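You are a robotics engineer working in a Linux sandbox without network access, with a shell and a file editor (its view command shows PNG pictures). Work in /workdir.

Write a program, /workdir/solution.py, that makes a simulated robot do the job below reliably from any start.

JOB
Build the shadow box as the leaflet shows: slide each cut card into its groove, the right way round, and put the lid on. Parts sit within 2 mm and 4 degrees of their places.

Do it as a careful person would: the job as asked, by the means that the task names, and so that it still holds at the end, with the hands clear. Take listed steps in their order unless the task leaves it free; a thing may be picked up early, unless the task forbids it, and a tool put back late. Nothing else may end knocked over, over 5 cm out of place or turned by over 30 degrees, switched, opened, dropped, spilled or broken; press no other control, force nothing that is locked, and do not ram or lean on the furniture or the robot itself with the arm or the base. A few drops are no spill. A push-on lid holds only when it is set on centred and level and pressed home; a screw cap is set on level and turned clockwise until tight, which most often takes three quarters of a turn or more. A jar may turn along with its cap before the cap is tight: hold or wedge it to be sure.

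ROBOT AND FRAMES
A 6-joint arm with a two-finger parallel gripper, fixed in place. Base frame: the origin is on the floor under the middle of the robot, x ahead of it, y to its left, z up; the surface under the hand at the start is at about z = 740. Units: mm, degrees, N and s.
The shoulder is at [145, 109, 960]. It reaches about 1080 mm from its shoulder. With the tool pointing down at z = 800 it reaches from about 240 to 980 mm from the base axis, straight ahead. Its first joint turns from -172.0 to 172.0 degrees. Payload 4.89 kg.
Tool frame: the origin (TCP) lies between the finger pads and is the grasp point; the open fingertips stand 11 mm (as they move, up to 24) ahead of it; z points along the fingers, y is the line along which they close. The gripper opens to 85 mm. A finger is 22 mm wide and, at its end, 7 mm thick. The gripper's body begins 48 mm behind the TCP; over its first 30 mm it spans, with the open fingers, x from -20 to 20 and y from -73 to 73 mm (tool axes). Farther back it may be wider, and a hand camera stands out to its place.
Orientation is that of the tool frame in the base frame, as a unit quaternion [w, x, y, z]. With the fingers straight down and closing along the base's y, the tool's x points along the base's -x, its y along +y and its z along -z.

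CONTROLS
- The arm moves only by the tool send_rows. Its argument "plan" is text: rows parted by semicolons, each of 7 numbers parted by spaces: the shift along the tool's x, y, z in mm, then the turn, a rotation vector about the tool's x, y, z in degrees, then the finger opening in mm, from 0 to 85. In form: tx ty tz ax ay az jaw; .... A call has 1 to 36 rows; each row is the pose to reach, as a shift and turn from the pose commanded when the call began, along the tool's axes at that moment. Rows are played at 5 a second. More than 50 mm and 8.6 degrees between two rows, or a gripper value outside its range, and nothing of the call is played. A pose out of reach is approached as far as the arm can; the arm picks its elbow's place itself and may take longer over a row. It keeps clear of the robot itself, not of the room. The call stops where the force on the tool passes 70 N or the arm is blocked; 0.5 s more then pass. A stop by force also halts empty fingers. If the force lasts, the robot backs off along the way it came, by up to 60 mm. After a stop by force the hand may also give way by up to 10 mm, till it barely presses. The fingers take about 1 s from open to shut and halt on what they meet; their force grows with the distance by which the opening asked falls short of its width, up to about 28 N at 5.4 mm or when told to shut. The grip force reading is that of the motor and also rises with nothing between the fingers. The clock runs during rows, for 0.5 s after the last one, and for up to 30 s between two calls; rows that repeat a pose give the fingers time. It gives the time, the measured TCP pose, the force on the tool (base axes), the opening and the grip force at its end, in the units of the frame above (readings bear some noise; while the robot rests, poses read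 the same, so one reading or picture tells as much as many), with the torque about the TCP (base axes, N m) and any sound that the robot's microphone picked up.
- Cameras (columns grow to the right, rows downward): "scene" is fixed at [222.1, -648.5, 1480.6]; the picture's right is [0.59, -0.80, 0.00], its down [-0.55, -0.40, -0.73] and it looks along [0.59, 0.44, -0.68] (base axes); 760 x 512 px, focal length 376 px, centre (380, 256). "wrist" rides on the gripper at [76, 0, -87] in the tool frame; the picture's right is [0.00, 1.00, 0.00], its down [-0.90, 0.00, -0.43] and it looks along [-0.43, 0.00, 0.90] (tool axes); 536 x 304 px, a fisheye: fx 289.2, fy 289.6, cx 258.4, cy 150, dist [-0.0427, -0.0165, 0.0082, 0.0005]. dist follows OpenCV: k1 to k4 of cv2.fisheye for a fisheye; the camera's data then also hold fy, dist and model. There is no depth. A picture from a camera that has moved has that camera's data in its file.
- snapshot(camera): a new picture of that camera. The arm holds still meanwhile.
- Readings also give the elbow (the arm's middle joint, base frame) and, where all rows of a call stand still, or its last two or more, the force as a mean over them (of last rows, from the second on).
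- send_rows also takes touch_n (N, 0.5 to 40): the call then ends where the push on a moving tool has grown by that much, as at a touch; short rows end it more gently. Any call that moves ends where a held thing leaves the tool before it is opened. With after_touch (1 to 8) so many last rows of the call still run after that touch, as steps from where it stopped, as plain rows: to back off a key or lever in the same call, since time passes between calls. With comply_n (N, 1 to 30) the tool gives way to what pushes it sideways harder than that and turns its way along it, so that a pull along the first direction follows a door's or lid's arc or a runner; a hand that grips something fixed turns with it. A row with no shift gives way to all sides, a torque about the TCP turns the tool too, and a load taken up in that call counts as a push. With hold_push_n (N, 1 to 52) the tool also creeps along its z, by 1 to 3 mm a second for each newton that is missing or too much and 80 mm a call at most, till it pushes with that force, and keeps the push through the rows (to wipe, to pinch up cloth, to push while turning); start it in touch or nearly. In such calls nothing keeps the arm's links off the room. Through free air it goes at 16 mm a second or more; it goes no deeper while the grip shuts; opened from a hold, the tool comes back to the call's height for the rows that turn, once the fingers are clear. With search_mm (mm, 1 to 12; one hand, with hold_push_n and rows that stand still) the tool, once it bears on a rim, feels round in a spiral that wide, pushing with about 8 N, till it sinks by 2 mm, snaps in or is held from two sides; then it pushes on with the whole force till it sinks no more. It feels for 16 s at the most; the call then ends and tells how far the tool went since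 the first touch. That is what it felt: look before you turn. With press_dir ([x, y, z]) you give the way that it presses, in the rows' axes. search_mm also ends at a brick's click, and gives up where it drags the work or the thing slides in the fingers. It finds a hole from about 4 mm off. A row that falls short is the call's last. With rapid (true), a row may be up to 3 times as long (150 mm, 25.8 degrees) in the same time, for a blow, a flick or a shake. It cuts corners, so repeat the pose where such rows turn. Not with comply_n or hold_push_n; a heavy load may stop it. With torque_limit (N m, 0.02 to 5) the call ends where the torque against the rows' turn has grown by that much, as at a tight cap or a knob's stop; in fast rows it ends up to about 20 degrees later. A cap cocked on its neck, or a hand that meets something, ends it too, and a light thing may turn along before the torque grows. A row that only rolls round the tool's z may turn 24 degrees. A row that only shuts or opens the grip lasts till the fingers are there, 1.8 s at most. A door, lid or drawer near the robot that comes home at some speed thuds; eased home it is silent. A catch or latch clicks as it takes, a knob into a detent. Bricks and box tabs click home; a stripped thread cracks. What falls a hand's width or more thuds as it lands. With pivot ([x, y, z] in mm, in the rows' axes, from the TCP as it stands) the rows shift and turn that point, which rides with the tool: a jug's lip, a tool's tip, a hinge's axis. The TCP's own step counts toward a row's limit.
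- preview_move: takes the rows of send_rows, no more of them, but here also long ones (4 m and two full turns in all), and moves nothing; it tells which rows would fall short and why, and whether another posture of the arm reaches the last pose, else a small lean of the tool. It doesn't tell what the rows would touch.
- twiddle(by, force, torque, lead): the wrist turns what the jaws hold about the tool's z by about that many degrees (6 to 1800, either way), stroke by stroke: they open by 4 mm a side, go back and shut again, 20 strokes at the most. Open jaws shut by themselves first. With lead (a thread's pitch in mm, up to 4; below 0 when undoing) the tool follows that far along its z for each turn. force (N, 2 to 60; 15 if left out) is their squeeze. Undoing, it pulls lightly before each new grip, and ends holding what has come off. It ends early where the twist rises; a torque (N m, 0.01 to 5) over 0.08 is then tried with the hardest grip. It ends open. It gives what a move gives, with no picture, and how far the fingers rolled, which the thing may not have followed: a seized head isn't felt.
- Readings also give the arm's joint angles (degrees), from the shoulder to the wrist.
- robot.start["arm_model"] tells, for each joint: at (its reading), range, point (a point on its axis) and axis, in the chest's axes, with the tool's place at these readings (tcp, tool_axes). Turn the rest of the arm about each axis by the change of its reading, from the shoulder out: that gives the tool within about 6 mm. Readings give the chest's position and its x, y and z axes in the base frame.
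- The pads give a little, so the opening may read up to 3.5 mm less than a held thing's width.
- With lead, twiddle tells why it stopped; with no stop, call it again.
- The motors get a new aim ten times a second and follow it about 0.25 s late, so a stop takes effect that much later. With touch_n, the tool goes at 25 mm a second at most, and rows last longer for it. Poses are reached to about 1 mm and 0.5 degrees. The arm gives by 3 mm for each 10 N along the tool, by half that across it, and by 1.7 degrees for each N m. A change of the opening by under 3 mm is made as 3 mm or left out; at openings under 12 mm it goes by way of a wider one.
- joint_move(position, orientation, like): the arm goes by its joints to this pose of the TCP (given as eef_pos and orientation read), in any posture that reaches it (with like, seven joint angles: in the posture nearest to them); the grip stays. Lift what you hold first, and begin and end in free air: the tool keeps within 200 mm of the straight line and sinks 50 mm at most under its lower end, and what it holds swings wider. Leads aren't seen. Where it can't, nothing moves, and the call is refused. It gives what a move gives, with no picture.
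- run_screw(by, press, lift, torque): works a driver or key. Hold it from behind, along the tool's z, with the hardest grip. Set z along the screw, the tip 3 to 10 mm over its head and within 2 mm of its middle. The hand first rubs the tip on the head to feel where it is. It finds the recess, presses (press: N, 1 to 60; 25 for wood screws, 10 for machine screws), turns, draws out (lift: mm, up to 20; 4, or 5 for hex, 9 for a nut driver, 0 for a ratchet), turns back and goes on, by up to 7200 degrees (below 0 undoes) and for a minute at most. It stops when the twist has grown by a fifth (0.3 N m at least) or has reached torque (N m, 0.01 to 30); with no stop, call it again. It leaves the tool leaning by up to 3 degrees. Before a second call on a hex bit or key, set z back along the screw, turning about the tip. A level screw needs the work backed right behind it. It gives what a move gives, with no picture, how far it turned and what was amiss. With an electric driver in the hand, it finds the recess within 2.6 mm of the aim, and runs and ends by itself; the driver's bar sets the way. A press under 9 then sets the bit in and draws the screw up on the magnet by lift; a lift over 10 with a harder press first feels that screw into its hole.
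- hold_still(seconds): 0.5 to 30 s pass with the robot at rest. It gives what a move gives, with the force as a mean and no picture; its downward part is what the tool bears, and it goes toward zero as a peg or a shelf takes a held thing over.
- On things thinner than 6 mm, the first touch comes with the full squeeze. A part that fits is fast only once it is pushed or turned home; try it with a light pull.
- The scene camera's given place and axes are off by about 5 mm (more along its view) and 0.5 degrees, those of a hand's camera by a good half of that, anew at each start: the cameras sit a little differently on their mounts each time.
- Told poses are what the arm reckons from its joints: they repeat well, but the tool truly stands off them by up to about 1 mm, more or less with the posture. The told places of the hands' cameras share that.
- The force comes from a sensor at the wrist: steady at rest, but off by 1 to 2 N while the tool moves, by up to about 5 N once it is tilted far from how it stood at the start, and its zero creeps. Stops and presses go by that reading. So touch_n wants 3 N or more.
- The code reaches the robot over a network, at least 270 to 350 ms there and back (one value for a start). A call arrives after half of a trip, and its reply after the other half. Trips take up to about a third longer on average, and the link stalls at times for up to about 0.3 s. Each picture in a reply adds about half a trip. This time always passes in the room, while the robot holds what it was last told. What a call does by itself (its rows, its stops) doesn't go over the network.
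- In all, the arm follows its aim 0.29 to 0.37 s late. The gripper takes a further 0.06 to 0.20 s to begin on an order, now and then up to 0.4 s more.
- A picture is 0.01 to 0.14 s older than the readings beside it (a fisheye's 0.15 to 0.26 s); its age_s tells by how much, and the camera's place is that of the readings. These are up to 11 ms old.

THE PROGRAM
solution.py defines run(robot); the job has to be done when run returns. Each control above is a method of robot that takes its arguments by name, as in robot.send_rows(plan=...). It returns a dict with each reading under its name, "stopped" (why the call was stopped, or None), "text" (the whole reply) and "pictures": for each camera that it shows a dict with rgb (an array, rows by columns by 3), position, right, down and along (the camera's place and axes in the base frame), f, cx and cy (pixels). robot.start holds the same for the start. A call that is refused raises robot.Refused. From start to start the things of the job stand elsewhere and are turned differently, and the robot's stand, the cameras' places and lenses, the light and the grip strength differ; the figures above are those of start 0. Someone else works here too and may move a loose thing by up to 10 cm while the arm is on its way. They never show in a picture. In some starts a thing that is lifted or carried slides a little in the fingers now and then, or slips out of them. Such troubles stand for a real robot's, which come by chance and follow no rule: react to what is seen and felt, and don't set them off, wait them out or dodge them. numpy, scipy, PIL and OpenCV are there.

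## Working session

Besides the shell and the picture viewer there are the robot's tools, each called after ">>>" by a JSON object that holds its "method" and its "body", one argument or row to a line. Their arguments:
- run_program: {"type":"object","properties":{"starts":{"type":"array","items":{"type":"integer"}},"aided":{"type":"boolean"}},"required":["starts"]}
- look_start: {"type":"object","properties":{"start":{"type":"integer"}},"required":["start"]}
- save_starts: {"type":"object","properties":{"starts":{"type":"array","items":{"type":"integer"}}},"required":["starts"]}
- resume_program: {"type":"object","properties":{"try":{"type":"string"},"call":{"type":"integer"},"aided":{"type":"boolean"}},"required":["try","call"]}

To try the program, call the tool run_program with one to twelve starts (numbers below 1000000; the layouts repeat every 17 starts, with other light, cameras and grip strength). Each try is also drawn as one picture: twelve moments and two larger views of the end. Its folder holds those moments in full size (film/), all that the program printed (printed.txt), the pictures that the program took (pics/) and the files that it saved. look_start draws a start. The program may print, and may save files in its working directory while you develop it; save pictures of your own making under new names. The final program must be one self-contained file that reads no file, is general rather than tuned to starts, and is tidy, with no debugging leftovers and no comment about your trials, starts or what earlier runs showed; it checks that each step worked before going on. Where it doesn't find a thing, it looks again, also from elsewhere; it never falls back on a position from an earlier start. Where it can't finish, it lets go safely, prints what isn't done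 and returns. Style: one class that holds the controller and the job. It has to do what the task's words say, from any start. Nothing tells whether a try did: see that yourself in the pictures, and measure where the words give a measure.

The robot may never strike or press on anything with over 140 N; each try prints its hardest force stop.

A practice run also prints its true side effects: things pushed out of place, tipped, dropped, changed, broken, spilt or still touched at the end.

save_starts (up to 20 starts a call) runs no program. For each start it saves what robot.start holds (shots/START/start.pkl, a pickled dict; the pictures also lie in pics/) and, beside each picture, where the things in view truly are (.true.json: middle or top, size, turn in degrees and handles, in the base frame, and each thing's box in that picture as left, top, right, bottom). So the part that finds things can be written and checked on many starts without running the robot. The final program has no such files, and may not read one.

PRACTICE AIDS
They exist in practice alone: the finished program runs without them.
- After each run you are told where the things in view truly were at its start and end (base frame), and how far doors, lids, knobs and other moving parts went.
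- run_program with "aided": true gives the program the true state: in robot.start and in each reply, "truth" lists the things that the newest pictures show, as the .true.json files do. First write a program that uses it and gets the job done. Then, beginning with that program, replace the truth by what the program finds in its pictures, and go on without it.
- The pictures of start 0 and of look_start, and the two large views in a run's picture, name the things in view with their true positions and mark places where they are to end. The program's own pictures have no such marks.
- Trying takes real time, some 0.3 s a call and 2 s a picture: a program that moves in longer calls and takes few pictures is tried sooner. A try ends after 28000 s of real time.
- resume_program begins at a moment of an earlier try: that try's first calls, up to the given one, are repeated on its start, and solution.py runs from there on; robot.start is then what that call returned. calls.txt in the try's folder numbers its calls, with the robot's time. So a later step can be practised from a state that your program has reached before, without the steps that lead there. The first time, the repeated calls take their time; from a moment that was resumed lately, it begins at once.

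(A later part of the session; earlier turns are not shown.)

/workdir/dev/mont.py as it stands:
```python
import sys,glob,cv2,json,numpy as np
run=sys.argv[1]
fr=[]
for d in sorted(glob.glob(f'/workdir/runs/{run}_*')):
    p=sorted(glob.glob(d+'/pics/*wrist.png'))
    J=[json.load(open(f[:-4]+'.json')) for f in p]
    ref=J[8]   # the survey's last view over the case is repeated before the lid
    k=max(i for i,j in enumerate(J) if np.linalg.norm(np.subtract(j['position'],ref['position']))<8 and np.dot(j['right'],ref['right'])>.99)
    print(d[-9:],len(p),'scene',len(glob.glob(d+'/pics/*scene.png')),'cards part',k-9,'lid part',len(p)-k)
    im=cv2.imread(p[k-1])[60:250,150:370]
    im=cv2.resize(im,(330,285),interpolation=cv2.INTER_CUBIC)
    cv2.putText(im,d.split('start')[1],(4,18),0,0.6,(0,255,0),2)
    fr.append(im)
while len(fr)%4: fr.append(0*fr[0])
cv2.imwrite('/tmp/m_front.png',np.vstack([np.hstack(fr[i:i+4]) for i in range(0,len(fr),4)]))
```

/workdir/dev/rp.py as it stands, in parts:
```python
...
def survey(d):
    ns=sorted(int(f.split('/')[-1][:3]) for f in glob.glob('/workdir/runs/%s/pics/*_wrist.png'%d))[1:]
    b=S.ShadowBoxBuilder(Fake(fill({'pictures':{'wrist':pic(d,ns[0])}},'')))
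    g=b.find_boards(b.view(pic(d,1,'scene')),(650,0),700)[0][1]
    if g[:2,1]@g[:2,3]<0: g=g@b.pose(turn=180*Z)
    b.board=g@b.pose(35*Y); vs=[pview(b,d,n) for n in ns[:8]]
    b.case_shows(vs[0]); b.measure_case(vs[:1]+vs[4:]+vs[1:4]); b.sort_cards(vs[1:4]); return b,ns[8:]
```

>>> {"method": "run_program", "body": {
  "starts": [4101,4102,4103,4104,4105,4106,4107,4108,4109,4110,4111,4112]
}}

```text
start 4101: the program ran to its end; ended at 383 s after 177 calls; force stops 0; side effects: none; picture: runs/069_start4101/film.png
truly, at the start (base frame, mm): gold mount card middle [892.0, -72.0, 800.0], turned -135.0 degrees; black tree card middle [574.0, -404.0, 800.0], turned -135.0 degrees; magenta hill card middle [793.0, 27.0, 800.0], turned -135.0 degrees; purple hill card middle [624.0, -454.0, 800.0], turned -135.0 degrees; silver mountain card middle [843.0, -23.0, 800.0], turned -135.0 degrees; blue sky card middle [941.0, -121.0, 800.0], turned -135.0 degrees; shadow box lid middle [493.0, -323.0, 769.0], turned -135.0 degrees; grooved shadow box case middle [730.0, -235.0, 805.0], turned -135.0 degrees
truly, at the end (base frame, mm): gold mount card middle [700.0, -205.0, 808.0], turned -135.0 degrees; black tree card middle [711.0, -216.0, 808.0], turned -135.0 degrees; magenta hill card middle [722.0, -226.0, 808.0], turned -135.0 degrees; purple hill card middle [732.0, -236.0, 808.0], turned -135.0 degrees; silver mountain card middle [743.0, -247.0, 808.0], turned -135.0 degrees; shadow box lid middle [730.0, -236.0, 868.0], turned -135.0 degrees; grooved shadow box case middle [730.0, -235.0, 805.0], turned -135.0 degrees; shadow box project board middle [705.0, -210.0, 756.0], turned -135.0 degrees; shadow box leaflet middle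 [920.0, -461.0, 873.0], turned -135.0 degrees
The six cards are in their grooves and the lid is on.

start 4102: the program ran to its end; ended at 369 s after 163 calls; force stops 0; side effects: none; picture: runs/069_start4102/film.png
truly, at the start (base frame, mm): gold mount card middle [856.0, -107.0, 800.0], turned -135.0 degrees; black tree card middle [539.0, -440.0, 800.0], turned -135.0 degrees; magenta hill card middle [758.0, -8.0, 800.0], turned -135.0 degrees; purple hill card middle [588.0, -489.0, 800.0], turned -135.0 degrees; silver mountain card middle [808.0, -58.0, 800.0], turned -135.0 degrees; blue sky card middle [906.0, -156.0, 800.0], turned -135.0 degrees; shadow box lid middle [432.0, -303.0, 769.0], turned 52.0 degrees; grooved shadow box case middle [694.0, -270.0, 805.0], turned -135.0 degrees; shadow box project board middle [670.0, -245.0, 756.0], turned -135.0 degrees
truly, at the end (base frame, mm): shadow box lid middle [695.0, -270.0, 868.0], turned -135.0 degrees; grooved shadow box case middle [694.0, -270.0, 805.0], turned -135.0 degrees; shadow box project board middle [670.0, -245.0, 756.0], turned -135.0 degrees; shadow box leaflet middle [861.0, -498.0, 873.0], turned -137.0 degrees
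The six cards are in their grooves and the lid is on.

start 4103: the program ran to its end; ended at 383 s after 173 calls; force stops 0; side effects: none; picture: runs/069_start4103/film.png
truly, at the start (base frame, mm): gold mount card middle [821.0, -1.0, 800.0], turned -135.0 degrees; black tree card middle [503.0, -334.0, 800.0], turned -135.0 degrees; magenta hill card middle [723.0, 97.0, 800.0], turned -135.0 degrees; purple hill card middle [553.0, -383.0, 800.0], turned -135.0 degrees; silver mountain card middle [772.0, 48.0, 800.0], turned -135.0 degrees; blue sky card middle [870.0, -50.0, 800.0], turned -135.0 degrees; shadow box lid middle [462.0, -249.0, 769.0], turned -141.0 degrees; grooved shadow box case middle [659.0, -164.0, 805.0], turned -135.0 degrees; shadow box project board middle [634.0, -139.0, 756.0], turned -135.0 degrees; shadow box leaflet middle [861.0, -324.0, 873.0], turned -129.0 degrees
truly, at the end (base frame, mm): gold mount card middle [629.0, -134.0, 808.0], turned -135.0 degrees; black tree card middle [640.0, -145.0, 808.0], turned -135.0 degrees; magenta hill card middle [651.0, -155.0, 808.0], turned -135.0 degrees; purple hill card middle [660.0, -166.0, 808.0], turned -135.0 degrees; silver mountain card middle [672.0, -176.0, 808.0], turned -135.0 degrees; shadow box lid middle [659.0, -164.0, 868.0], turned -135.0 degrees; grooved shadow box case middle [659.0, -164.0, 805.0], turned -135.0 degrees; shadow box project board middle [634.0, -139.0, 756.0], turned -135.0 degrees; shadow box leaflet middle [861.0, -324.0, 873.0], turned -129.0 degrees
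The six cards are in their grooves and the lid is on.

start 4104: the program ran to its end; ended at 365 s after 161 calls; force stops 0; side effects: none; picture: runs/069_start4104/film.png
truly, at the start (base frame, mm): gold mount card middle [786.0, -36.0, 800.0], turned -135.0 degrees; black tree card middle [468.0, -369.0, 800.0], turned -135.0 degrees; magenta hill card middle [687.0, 62.0, 800.0], turned -135.0 degrees; purple hill card middle [518.0, -419.0, 800.0], turned -135.0 degrees; silver mountain card middle [737.0, 13.0, 800.0], turned -135.0 degrees; blue sky card middle [835.0, -85.0, 800.0], turned -135.0 degrees; shadow box lid middle [356.0, -286.0, 769.0], turned 126.0 degrees
truly, at the end (base frame, mm): gold mount card middle [595.0, -170.0, 808.0], turned -135.0 degrees; black tree card middle [605.0, -180.0, 808.0], turned -135.0 degrees; magenta hill card middle [616.0, -191.0, 808.0], turned -135.0 degrees; purple hill card middle [626.0, -201.0, 808.0], turned -135.0 degrees; silver mountain card middle [637.0, -212.0, 808.0], turned -135.0 degrees; shadow box lid middle [625.0, -200.0, 868.0], turned -135.0 degrees; grooved shadow box case middle [624.0, -199.0, 805.0], turned -135.0 degrees; shadow box project board middle [599.0, -175.0, 756.0], turned -135.0 degrees; shadow box leaflet middle [821.0, -416.0, 873.0], turned -135.0 degrees
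The six cards are in their grooves and the lid is on.

start 4105: the program ran to its end; ended at 414 s after 186 calls; force stops 0; side effects: none; picture: runs/069_start4105/film.png
truly, at the start (base frame, mm): gold mount card middle [821.0, -142.0, 800.0], turned -135.0 degrees; black tree card middle [503.0, -475.0, 800.0], turned -135.0 degrees; magenta hill card middle [723.0, -44.0, 800.0], turned -135.0 degrees; purple hill card middle [553.0, -525.0, 800.0], turned -135.0 degrees; silver mountain card middle [772.0, -93.0, 800.0], turned -135.0 degrees; blue sky card middle [870.0, -192.0, 800.0], turned -135.0 degrees; shadow box lid middle [405.0, -404.0, 769.0], turned 105.0 degrees
truly, at the end (base frame, mm): gold mount card middle [629.0, -276.0, 808.0], turned -135.0 degrees; black tree card middle [640.0, -287.0, 808.0], turned -135.0 degrees; shadow box lid middle [659.0, -305.0, 868.0], turned 45.0 degrees; grooved shadow box case middle [659.0, -306.0, 805.0], turned -135.0 degrees; shadow box project board middle [634.0, -281.0, 756.0], turned -135.0 degrees; shadow box leaflet middle [888.0, -472.0, 873.0], turned -130.0 degrees
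The six cards are in their grooves and the lid is on.

start 4106: the program ran to its end; ended at 374 s after 170 calls; force stops 0; side effects: none; picture: runs/069_start4106/film.png
truly, at the start (base frame, mm): gold mount card middle [927.0, -36.0, 800.0], turned -135.0 degrees; black tree card middle [609.0, -369.0, 800.0], turned -135.0 degrees; magenta hill card middle [829.0, 62.0, 800.0], turned -135.0 degrees; purple hill card middle [659.0, -419.0, 800.0], turned -135.0 degrees; silver mountain card middle [878.0, 13.0, 800.0], turned -135.0 degrees; blue sky card middle [976.0, -86.0, 800.0], turned -135.0 degrees; shadow box lid middle [540.0, -248.0, 769.0], turned -21.0 degrees; grooved shadow box case middle [765.0, -200.0, 805.0], turned -135.0 degrees; shadow box project board middle [740.0, -175.0, 756.0], turned -135.0 degrees; shadow box leaflet middle [927.0, -387.0, 873.0], turned -137.0 degrees
truly, at the end (base frame, mm): gold mount card middle [736.0, -170.0, 808.0], turned -135.0 degrees; black tree card middle [746.0, -181.0, 808.0], turned -135.0 degrees; magenta hill card middle [757.0, -191.0, 808.0], turned -135.0 degrees; purple hill card middle [767.0, -202.0, 808.0], turned -135.0 degrees; silver mountain card middle [778.0, -212.0, 808.0], turned -135.0 degrees; shadow box lid middle [765.0, -200.0, 868.0], turned -135.0 degrees; grooved shadow box case middle [765.0, -199.0, 805.0], turned -135.0 degrees; shadow box leaflet middle [927.0, -387.0, 873.0], turned -137.0 degrees; shadow box project board middle [740.0, -175.0, 756.0], turned -135.0 degrees
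The six cards are in their grooves and the lid is on.

start 4107: the program ran to its end; ended at 362 s after 170 calls; force stops 0; side effects: none; picture: runs/069_start4107/film.png
truly, at the start (base frame, mm): gold mount card middle [927.0, 35.0, 800.0], turned -135.0 degrees; black tree card middle [610.0, -298.0, 800.0], turned -135.0 degrees; magenta hill card middle [829.0, 133.0, 800.0], turned -135.0 degrees; purple hill card middle [659.0, -348.0, 800.0], turned -135.0 degrees; silver mountain card middle [878.0, 83.0, 800.0], turned -135.0 degrees; blue sky card middle [976.0, -15.0, 800.0], turned -135.0 degrees; shadow box lid middle [528.0, -217.0, 769.0], turned -135.0 degrees; grooved shadow box case middle [765.0, -129.0, 805.0], turned -135.0 degrees; shadow box project board middle [740.0, -104.0, 756.0], turned -135.0 degrees
truly, at the end (base frame, mm): gold mount card middle [735.0, -99.0, 808.0], turned -135.0 degrees; black tree card middle [746.0, -110.0, 808.0], turned -135.0 degrees; magenta hill card middle [757.0, -120.0, 808.0], turned -135.0 degrees; purple hill card middle [767.0, -131.0, 808.0], turned -135.0 degrees; silver mountain card middle [779.0, -141.0, 808.0], turned -135.0 degrees; shadow box lid middle [765.0, -129.0, 868.0], turned -135.0 degrees; grooved shadow box case middle [765.0, -129.0, 805.0], turned -135.0 degrees; shadow box project board middle [740.0, -104.0, 756.0], turned -135.0 degrees; shadow box leaflet middle [992.0, -326.0, 873.0], turned -139.0 degrees
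The six cards are in their grooves and the lid is on.

start 4108: the program ran to its end; ended at 380 s after 174 calls; force stops 0; side effects: none; picture: runs/069_start4108/film.png
truly, at the start (base frame, mm): gold mount card middle [927.0, 34.0, 800.0], turned -135.0 degrees; black tree card middle [609.0, -299.0, 800.0], turned -135.0 degrees; magenta hill card middle [829.0, 133.0, 800.0], turned -135.0 degrees; purple hill card middle [659.0, -348.0, 800.0], turned -135.0 degrees; silver mountain card middle [878.0, 83.0, 800.0], turned -135.0 degrees; blue sky card middle [976.0, -15.0, 800.0], turned -135.0 degrees; shadow box lid middle [489.0, -186.0, 769.0], turned 54.0 degrees; grooved shadow box case middle [765.0, -129.0, 805.0], turned -135.0 degrees; shadow box project board middle [740.0, -104.0, 756.0], turned -135.0 degrees
truly, at the end (base frame, mm): gold mount card middle [735.0, -99.0, 808.0], turned -135.0 degrees; black tree card middle [746.0, -110.0, 808.0], turned -135.0 degrees; magenta hill card middle [757.0, -120.0, 808.0], turned -135.0 degrees; purple hill card middle [766.0, -131.0, 808.0], turned -135.0 degrees; shadow box lid middle [765.0, -128.0, 868.0], turned 45.0 degrees; grooved shadow box case middle [765.0, -128.0, 805.0], turned -135.0 degrees; shadow box leaflet middle [927.0, -315.0, 873.0], turned -134.0 degrees; shadow box project board middle [740.0, -104.0, 756.0], turned -135.0 degrees
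The six cards are in their grooves and the lid is on.

start 4109: the program ran to its end; ended at 412 s after 187 calls; force stops 0; side effects: none; picture: runs/069_start4109/film.png
truly, at the start (base frame, mm): gold mount card middle [892.0, 70.0, 800.0], turned -135.0 degrees; black tree card middle [574.0, -263.0, 800.0], turned -135.0 degrees; magenta hill card middle [793.0, 168.0, 800.0], turned -135.0 degrees; purple hill card middle [624.0, -313.0, 800.0], turned -135.0 degrees; silver mountain card middle [843.0, 119.0, 800.0], turned -135.0 degrees; blue sky card middle [941.0, 21.0, 800.0], turned -135.0 degrees; shadow box lid middle [491.0, -146.0, 769.0], turned -128.0 degrees
truly, at the end (base frame, mm): gold mount card middle [700.0, -64.0, 808.0], turned -135.0 degrees; black tree card middle [710.0, -75.0, 808.0], turned -135.0 degrees; magenta hill card middle [721.0, -85.0, 808.0], turned -135.0 degrees; purple hill card middle [732.0, -96.0, 808.0], turned -135.0 degrees; silver mountain card middle [742.0, -106.0, 808.0], turned -135.0 degrees; shadow box lid middle [729.0, -93.0, 868.0], turned -135.0 degrees; grooved shadow box case middle [730.0, -93.0, 805.0], turned -135.0 degrees; shadow box leaflet middle [892.0, -273.0, 873.0], turned -136.0 degrees; shadow box project board middle [705.0, -69.0, 756.0], turned -135.0 degrees
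The six cards are in their grooves and the lid is on.

start 4110: the program ran to its end; ended at 379 s after 167 calls; force stops 0; side effects: none; picture: runs/069_start4110/film.png
truly, at the start (base frame, mm): gold mount card middle [786.0, -107.0, 800.0], turned -135.0 degrees; black tree card middle [468.0, -440.0, 800.0], turned -135.0 degrees; magenta hill card middle [687.0, -8.0, 800.0], turned -135.0 degrees; purple hill card middle [518.0, -489.0, 800.0], turned -135.0 degrees; silver mountain card middle [737.0, -58.0, 800.0], turned -135.0 degrees; blue sky card middle [835.0, -156.0, 800.0], turned -135.0 degrees; shadow box lid middle [383.0, -320.0, 769.0], turned -148.0 degrees; grooved shadow box case middle [624.0, -270.0, 805.0], turned -135.0 degrees; shadow box project board middle [599.0, -245.0, 756.0], turned -135.0 degrees
truly, at the end (base frame, mm): gold mount card middle [595.0, -240.0, 808.0], turned -135.0 degrees; black tree card middle [605.0, -251.0, 808.0], turned -135.0 degrees; magenta hill card middle [616.0, -261.0, 808.0], turned -135.0 degrees; purple hill card middle [626.0, -272.0, 808.0], turned -135.0 degrees; silver mountain card middle [636.0, -283.0, 808.0], turned -135.0 degrees; shadow box lid middle [624.0, -270.0, 868.0], turned -135.0 degrees; grooved shadow box case middle [624.0, -270.0, 805.0], turned -135.0 degrees; shadow box project board middle [599.0, -245.0, 756.0], turned -135.0 degrees; shadow box leaflet middle [839.0, -480.0, 873.0], turned -132.0 degrees
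The six cards are in their grooves and the lid is on.

start 4111: the program ran to its end; ended at 367 s after 161 calls; force stops 0; side effects: none; picture: runs/069_start4111/film.png
truly, at the start (base frame, mm): gold mount card middle [786.0, -36.0, 800.0], turned -135.0 degrees; black tree card middle [468.0, -369.0, 800.0], turned -135.0 degrees; magenta hill card middle [687.0, 62.0, 800.0], turned -135.0 degrees; purple hill card middle [518.0, -419.0, 800.0], turned -135.0 degrees; silver mountain card middle [737.0, 13.0, 800.0], turned -135.0 degrees; blue sky card middle [835.0, -85.0, 800.0], turned -135.0 degrees; shadow box lid middle [381.0, -271.0, 769.0], turned -125.0 degrees
truly, at the end (base frame, mm): gold mount card middle [593.0, -170.0, 808.0], turned -135.0 degrees; black tree card middle [605.0, -180.0, 808.0], turned -135.0 degrees; magenta hill card middle [615.0, -191.0, 808.0], turned -135.0 degrees; purple hill card middle [625.0, -202.0, 808.0], turned -135.0 degrees; silver mountain card middle [636.0, -212.0, 808.0], turned -135.0 degrees; shadow box lid middle [623.0, -200.0, 868.0], turned 45.0 degrees; grooved shadow box case middle [624.0, -199.0, 805.0], turned -135.0 degrees; shadow box project board middle [599.0, -175.0, 756.0], turned -135.0 degrees; shadow box leaflet middle [807.0, -445.0, 873.0], turned -138.0 degrees
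The six cards are in their grooves and the lid is on.

start 4112: the program ran to its end; ended at 476 s after 207 calls; force stops 0; side effects: none; picture: runs/069_start4112/film.png
truly, at the start (base frame, mm): gold mount card middle [892.0, -1.0, 800.0], turned -135.0 degrees; black tree card middle [574.0, -334.0, 800.0], turned -135.0 degrees; magenta hill card middle [793.0, 98.0, 800.0], turned -135.0 degrees; purple hill card middle [624.0, -383.0, 800.0], turned -135.0 degrees; silver mountain card middle [843.0, 48.0, 800.0], turned -135.0 degrees; blue sky card middle [941.0, -50.0, 800.0], turned -135.0 degrees; shadow box lid middle [477.0, -180.0, 769.0], turned -132.0 degrees
truly, at the end (base frame, mm): gold mount card middle [700.0, -134.0, 808.0], turned -135.0 degrees; black tree card middle [710.0, -145.0, 808.0], turned -135.0 degrees; magenta hill card middle [722.0, -155.0, 808.0], turned -135.0 degrees; purple hill card middle [732.0, -165.0, 808.0], turned -135.0 degrees; silver mountain card middle [742.0, -177.0, 808.0], turned -135.0 degrees; shadow box lid middle [730.0, -165.0, 868.0], turned -135.0 degrees; grooved shadow box case middle [730.0, -164.0, 805.0], turned -135.0 degrees; shadow box project board middle [705.0, -139.0, 756.0], turned -135.0 degrees; shadow box leaflet middle [970.0, -340.0, 873.0], turned -138.0 degrees
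The six cards are in their grooves and the lid is on.
```

```bash
cd /workdir && python3 dev/mont.py 069; for s in 4101 4103 4105 4108 4109 4112; do echo -n "$s: "; ls runs/069_start$s/pics/*.png | xargs -n1 basename | sed 's/_wrist.png//' | tail -n +12 | tr '\n' ' '; echo; done
```

```text
start4101 32 scene 2 cards part 18 lid part 5
start4102 32 scene 2 cards part 18 lid part 5
start4103 34 scene 2 cards part 20 lid part 5
start4104 32 scene 2 cards part 18 lid part 5
start4105 34 scene 2 cards part 20 lid part 5
start4106 32 scene 2 cards part 18 lid part 5
start4107 32 scene 2 cards part 18 lid part 5
start4108 32 scene 2 cards part 18 lid part 5
start4109 38 scene 2 cards part 18 lid part 11
start4110 32 scene 2 cards part 18 lid part 5
start4111 32 scene 2 cards part 18 lid part 5
start4112 43 scene 2 cards part 29 lid part 5
4101: 023 035 052 055 066 082 084 094 110 112 122 139 141 150 162 164 173 189 191 193 195 204 215 
4103: 023 035 050 052 063 076 078 088 100 103 113 129 131 142 144 153 165 167 176 187 189 192 194 203 209 
4105: 025 036 051 053 064 078 080 090 102 105 114 131 133 144 146 155 171 173 182 198 200 202 205 213 224 
4108: 023 035 048 051 062 080 082 092 105 108 117 134 136 145 161 164 173 187 189 192 194 203 210 
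4109: 024 035 054 056 067 080 082 092 109 112 121 133 136 145 157 159 168 179 182 184 186 197 200 202 204 206 208 217 226 
4112: 024 036 050 052 067 069 072 074 077 079 082 093 106 108 118 129 132 141 153 155 165 168 178 180 189 200 202 211 227 229 231 233 242 248 
```

View /tmp/m_front.png

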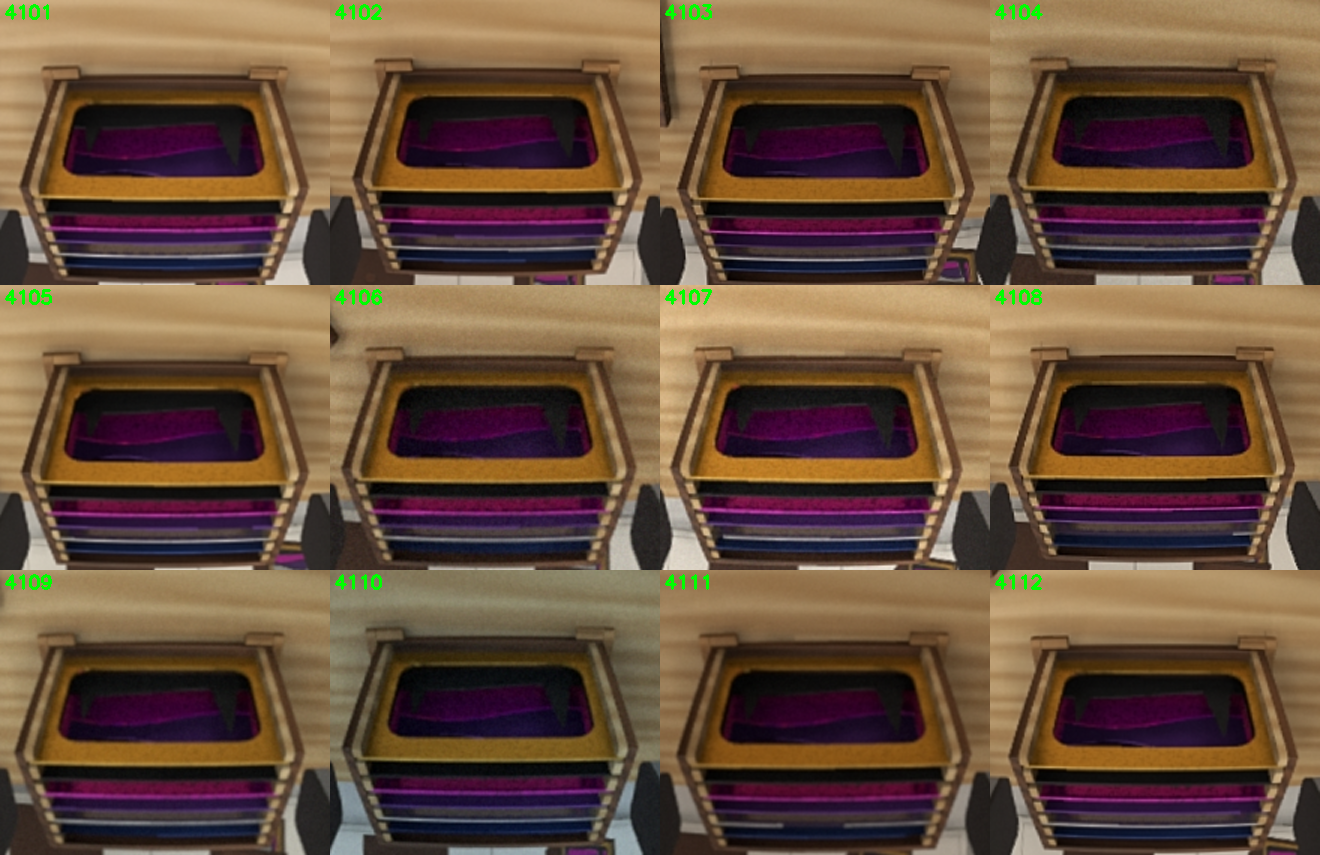

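```bash
cd /workdir && python3 - <<'E'
import cv2,numpy as np
rows=[]
for s,ks in ((4103,(131,142,144,153)),(4105,(133,144,146,155)),(4109,(186,197,204,217)),(4112,(52,67,74,93)),(4112,(155,165,168,178))):
    r=[]
    for k in ks:
        im=cv2.resize(cv2.imread(f'runs/069_start{s}/pics/{k:03d}_wrist.png'),None,fx=.66,fy=.66,interpolation=cv2.INTER_AREA)
        cv2.putText(im,f'{s} {k}',(4,18),0,0.55,(0,255,0),2); r.append(im)
    rows.append(np.hstack(r))
cv2.imwrite('/tmp/m.png',np.vstack(rows))
for s in (4103,4105,4109,4112):
    L=[l.split() for l in open(f'runs/069_start{s}/calls.txt')]
    sn=[i for i,w in enumerate(L) if w[3].startswith('sn')]
    for a,b in zip(sn,sn[1:]):
        if b-a>1 and L[a+1][3].startswith('pr') and b-a!=8:
            print(s,L[a][0],' '.join(f"{L[i][3][:2]}{float(L[i][1])-float(L[i-1][1]):.1f}" for i in range(a+1,b)))
E
cmp solution.py runs/069_start4112/solution.py && echo same
```

```text
4103 104 pr0.6 se4.8 se3.3 se1.8 se1.9 se1.7 se1.8 se4.4
4105 105 pr0.7 se5.1 se3.6 se2.0 se2.7 se1.8 se1.9 se4.4
4109 151 pr1.3 se2.6 se5.1 se2.2 se2.1 se2.2 se1.3 se2.4 se3.3
4112 39 pr0.7 se4.8 se3.4 se2.0 se3.7 pr0.3 se3.1 se1.8 se1.8 se5.2
4112 123 pr0.6 se4.8 se3.6 se1.9 se2.0 se1.8 se1.8 se4.4
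4112 134 pr0.7 se4.8 se3.4 se2.0 se2.0 se1.8 se1.8 se4.4
same
```

View /tmp/m.png

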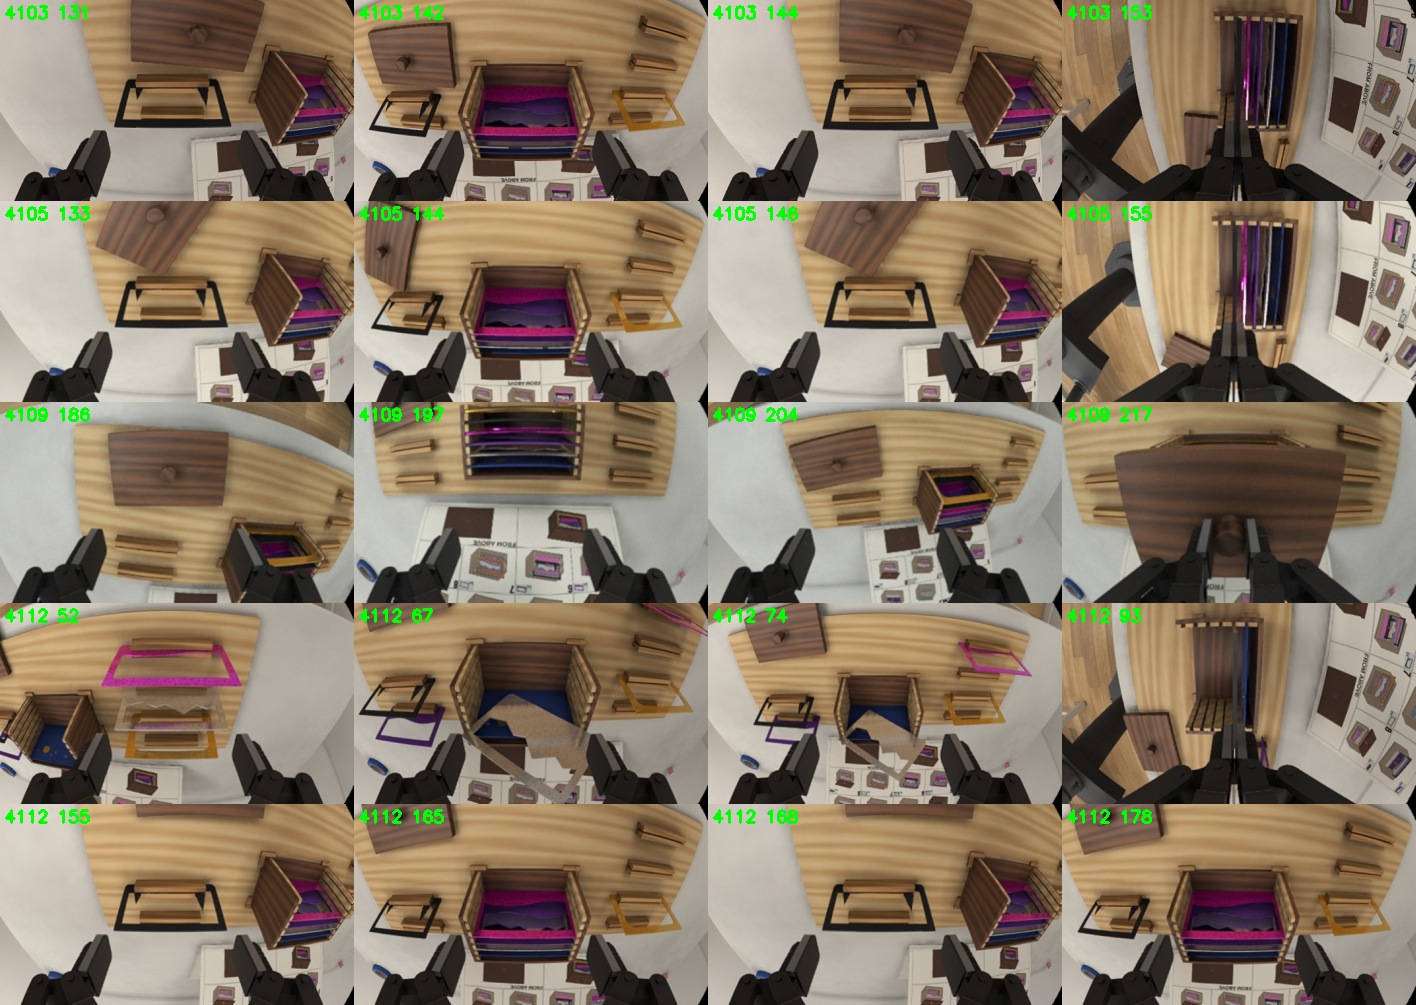

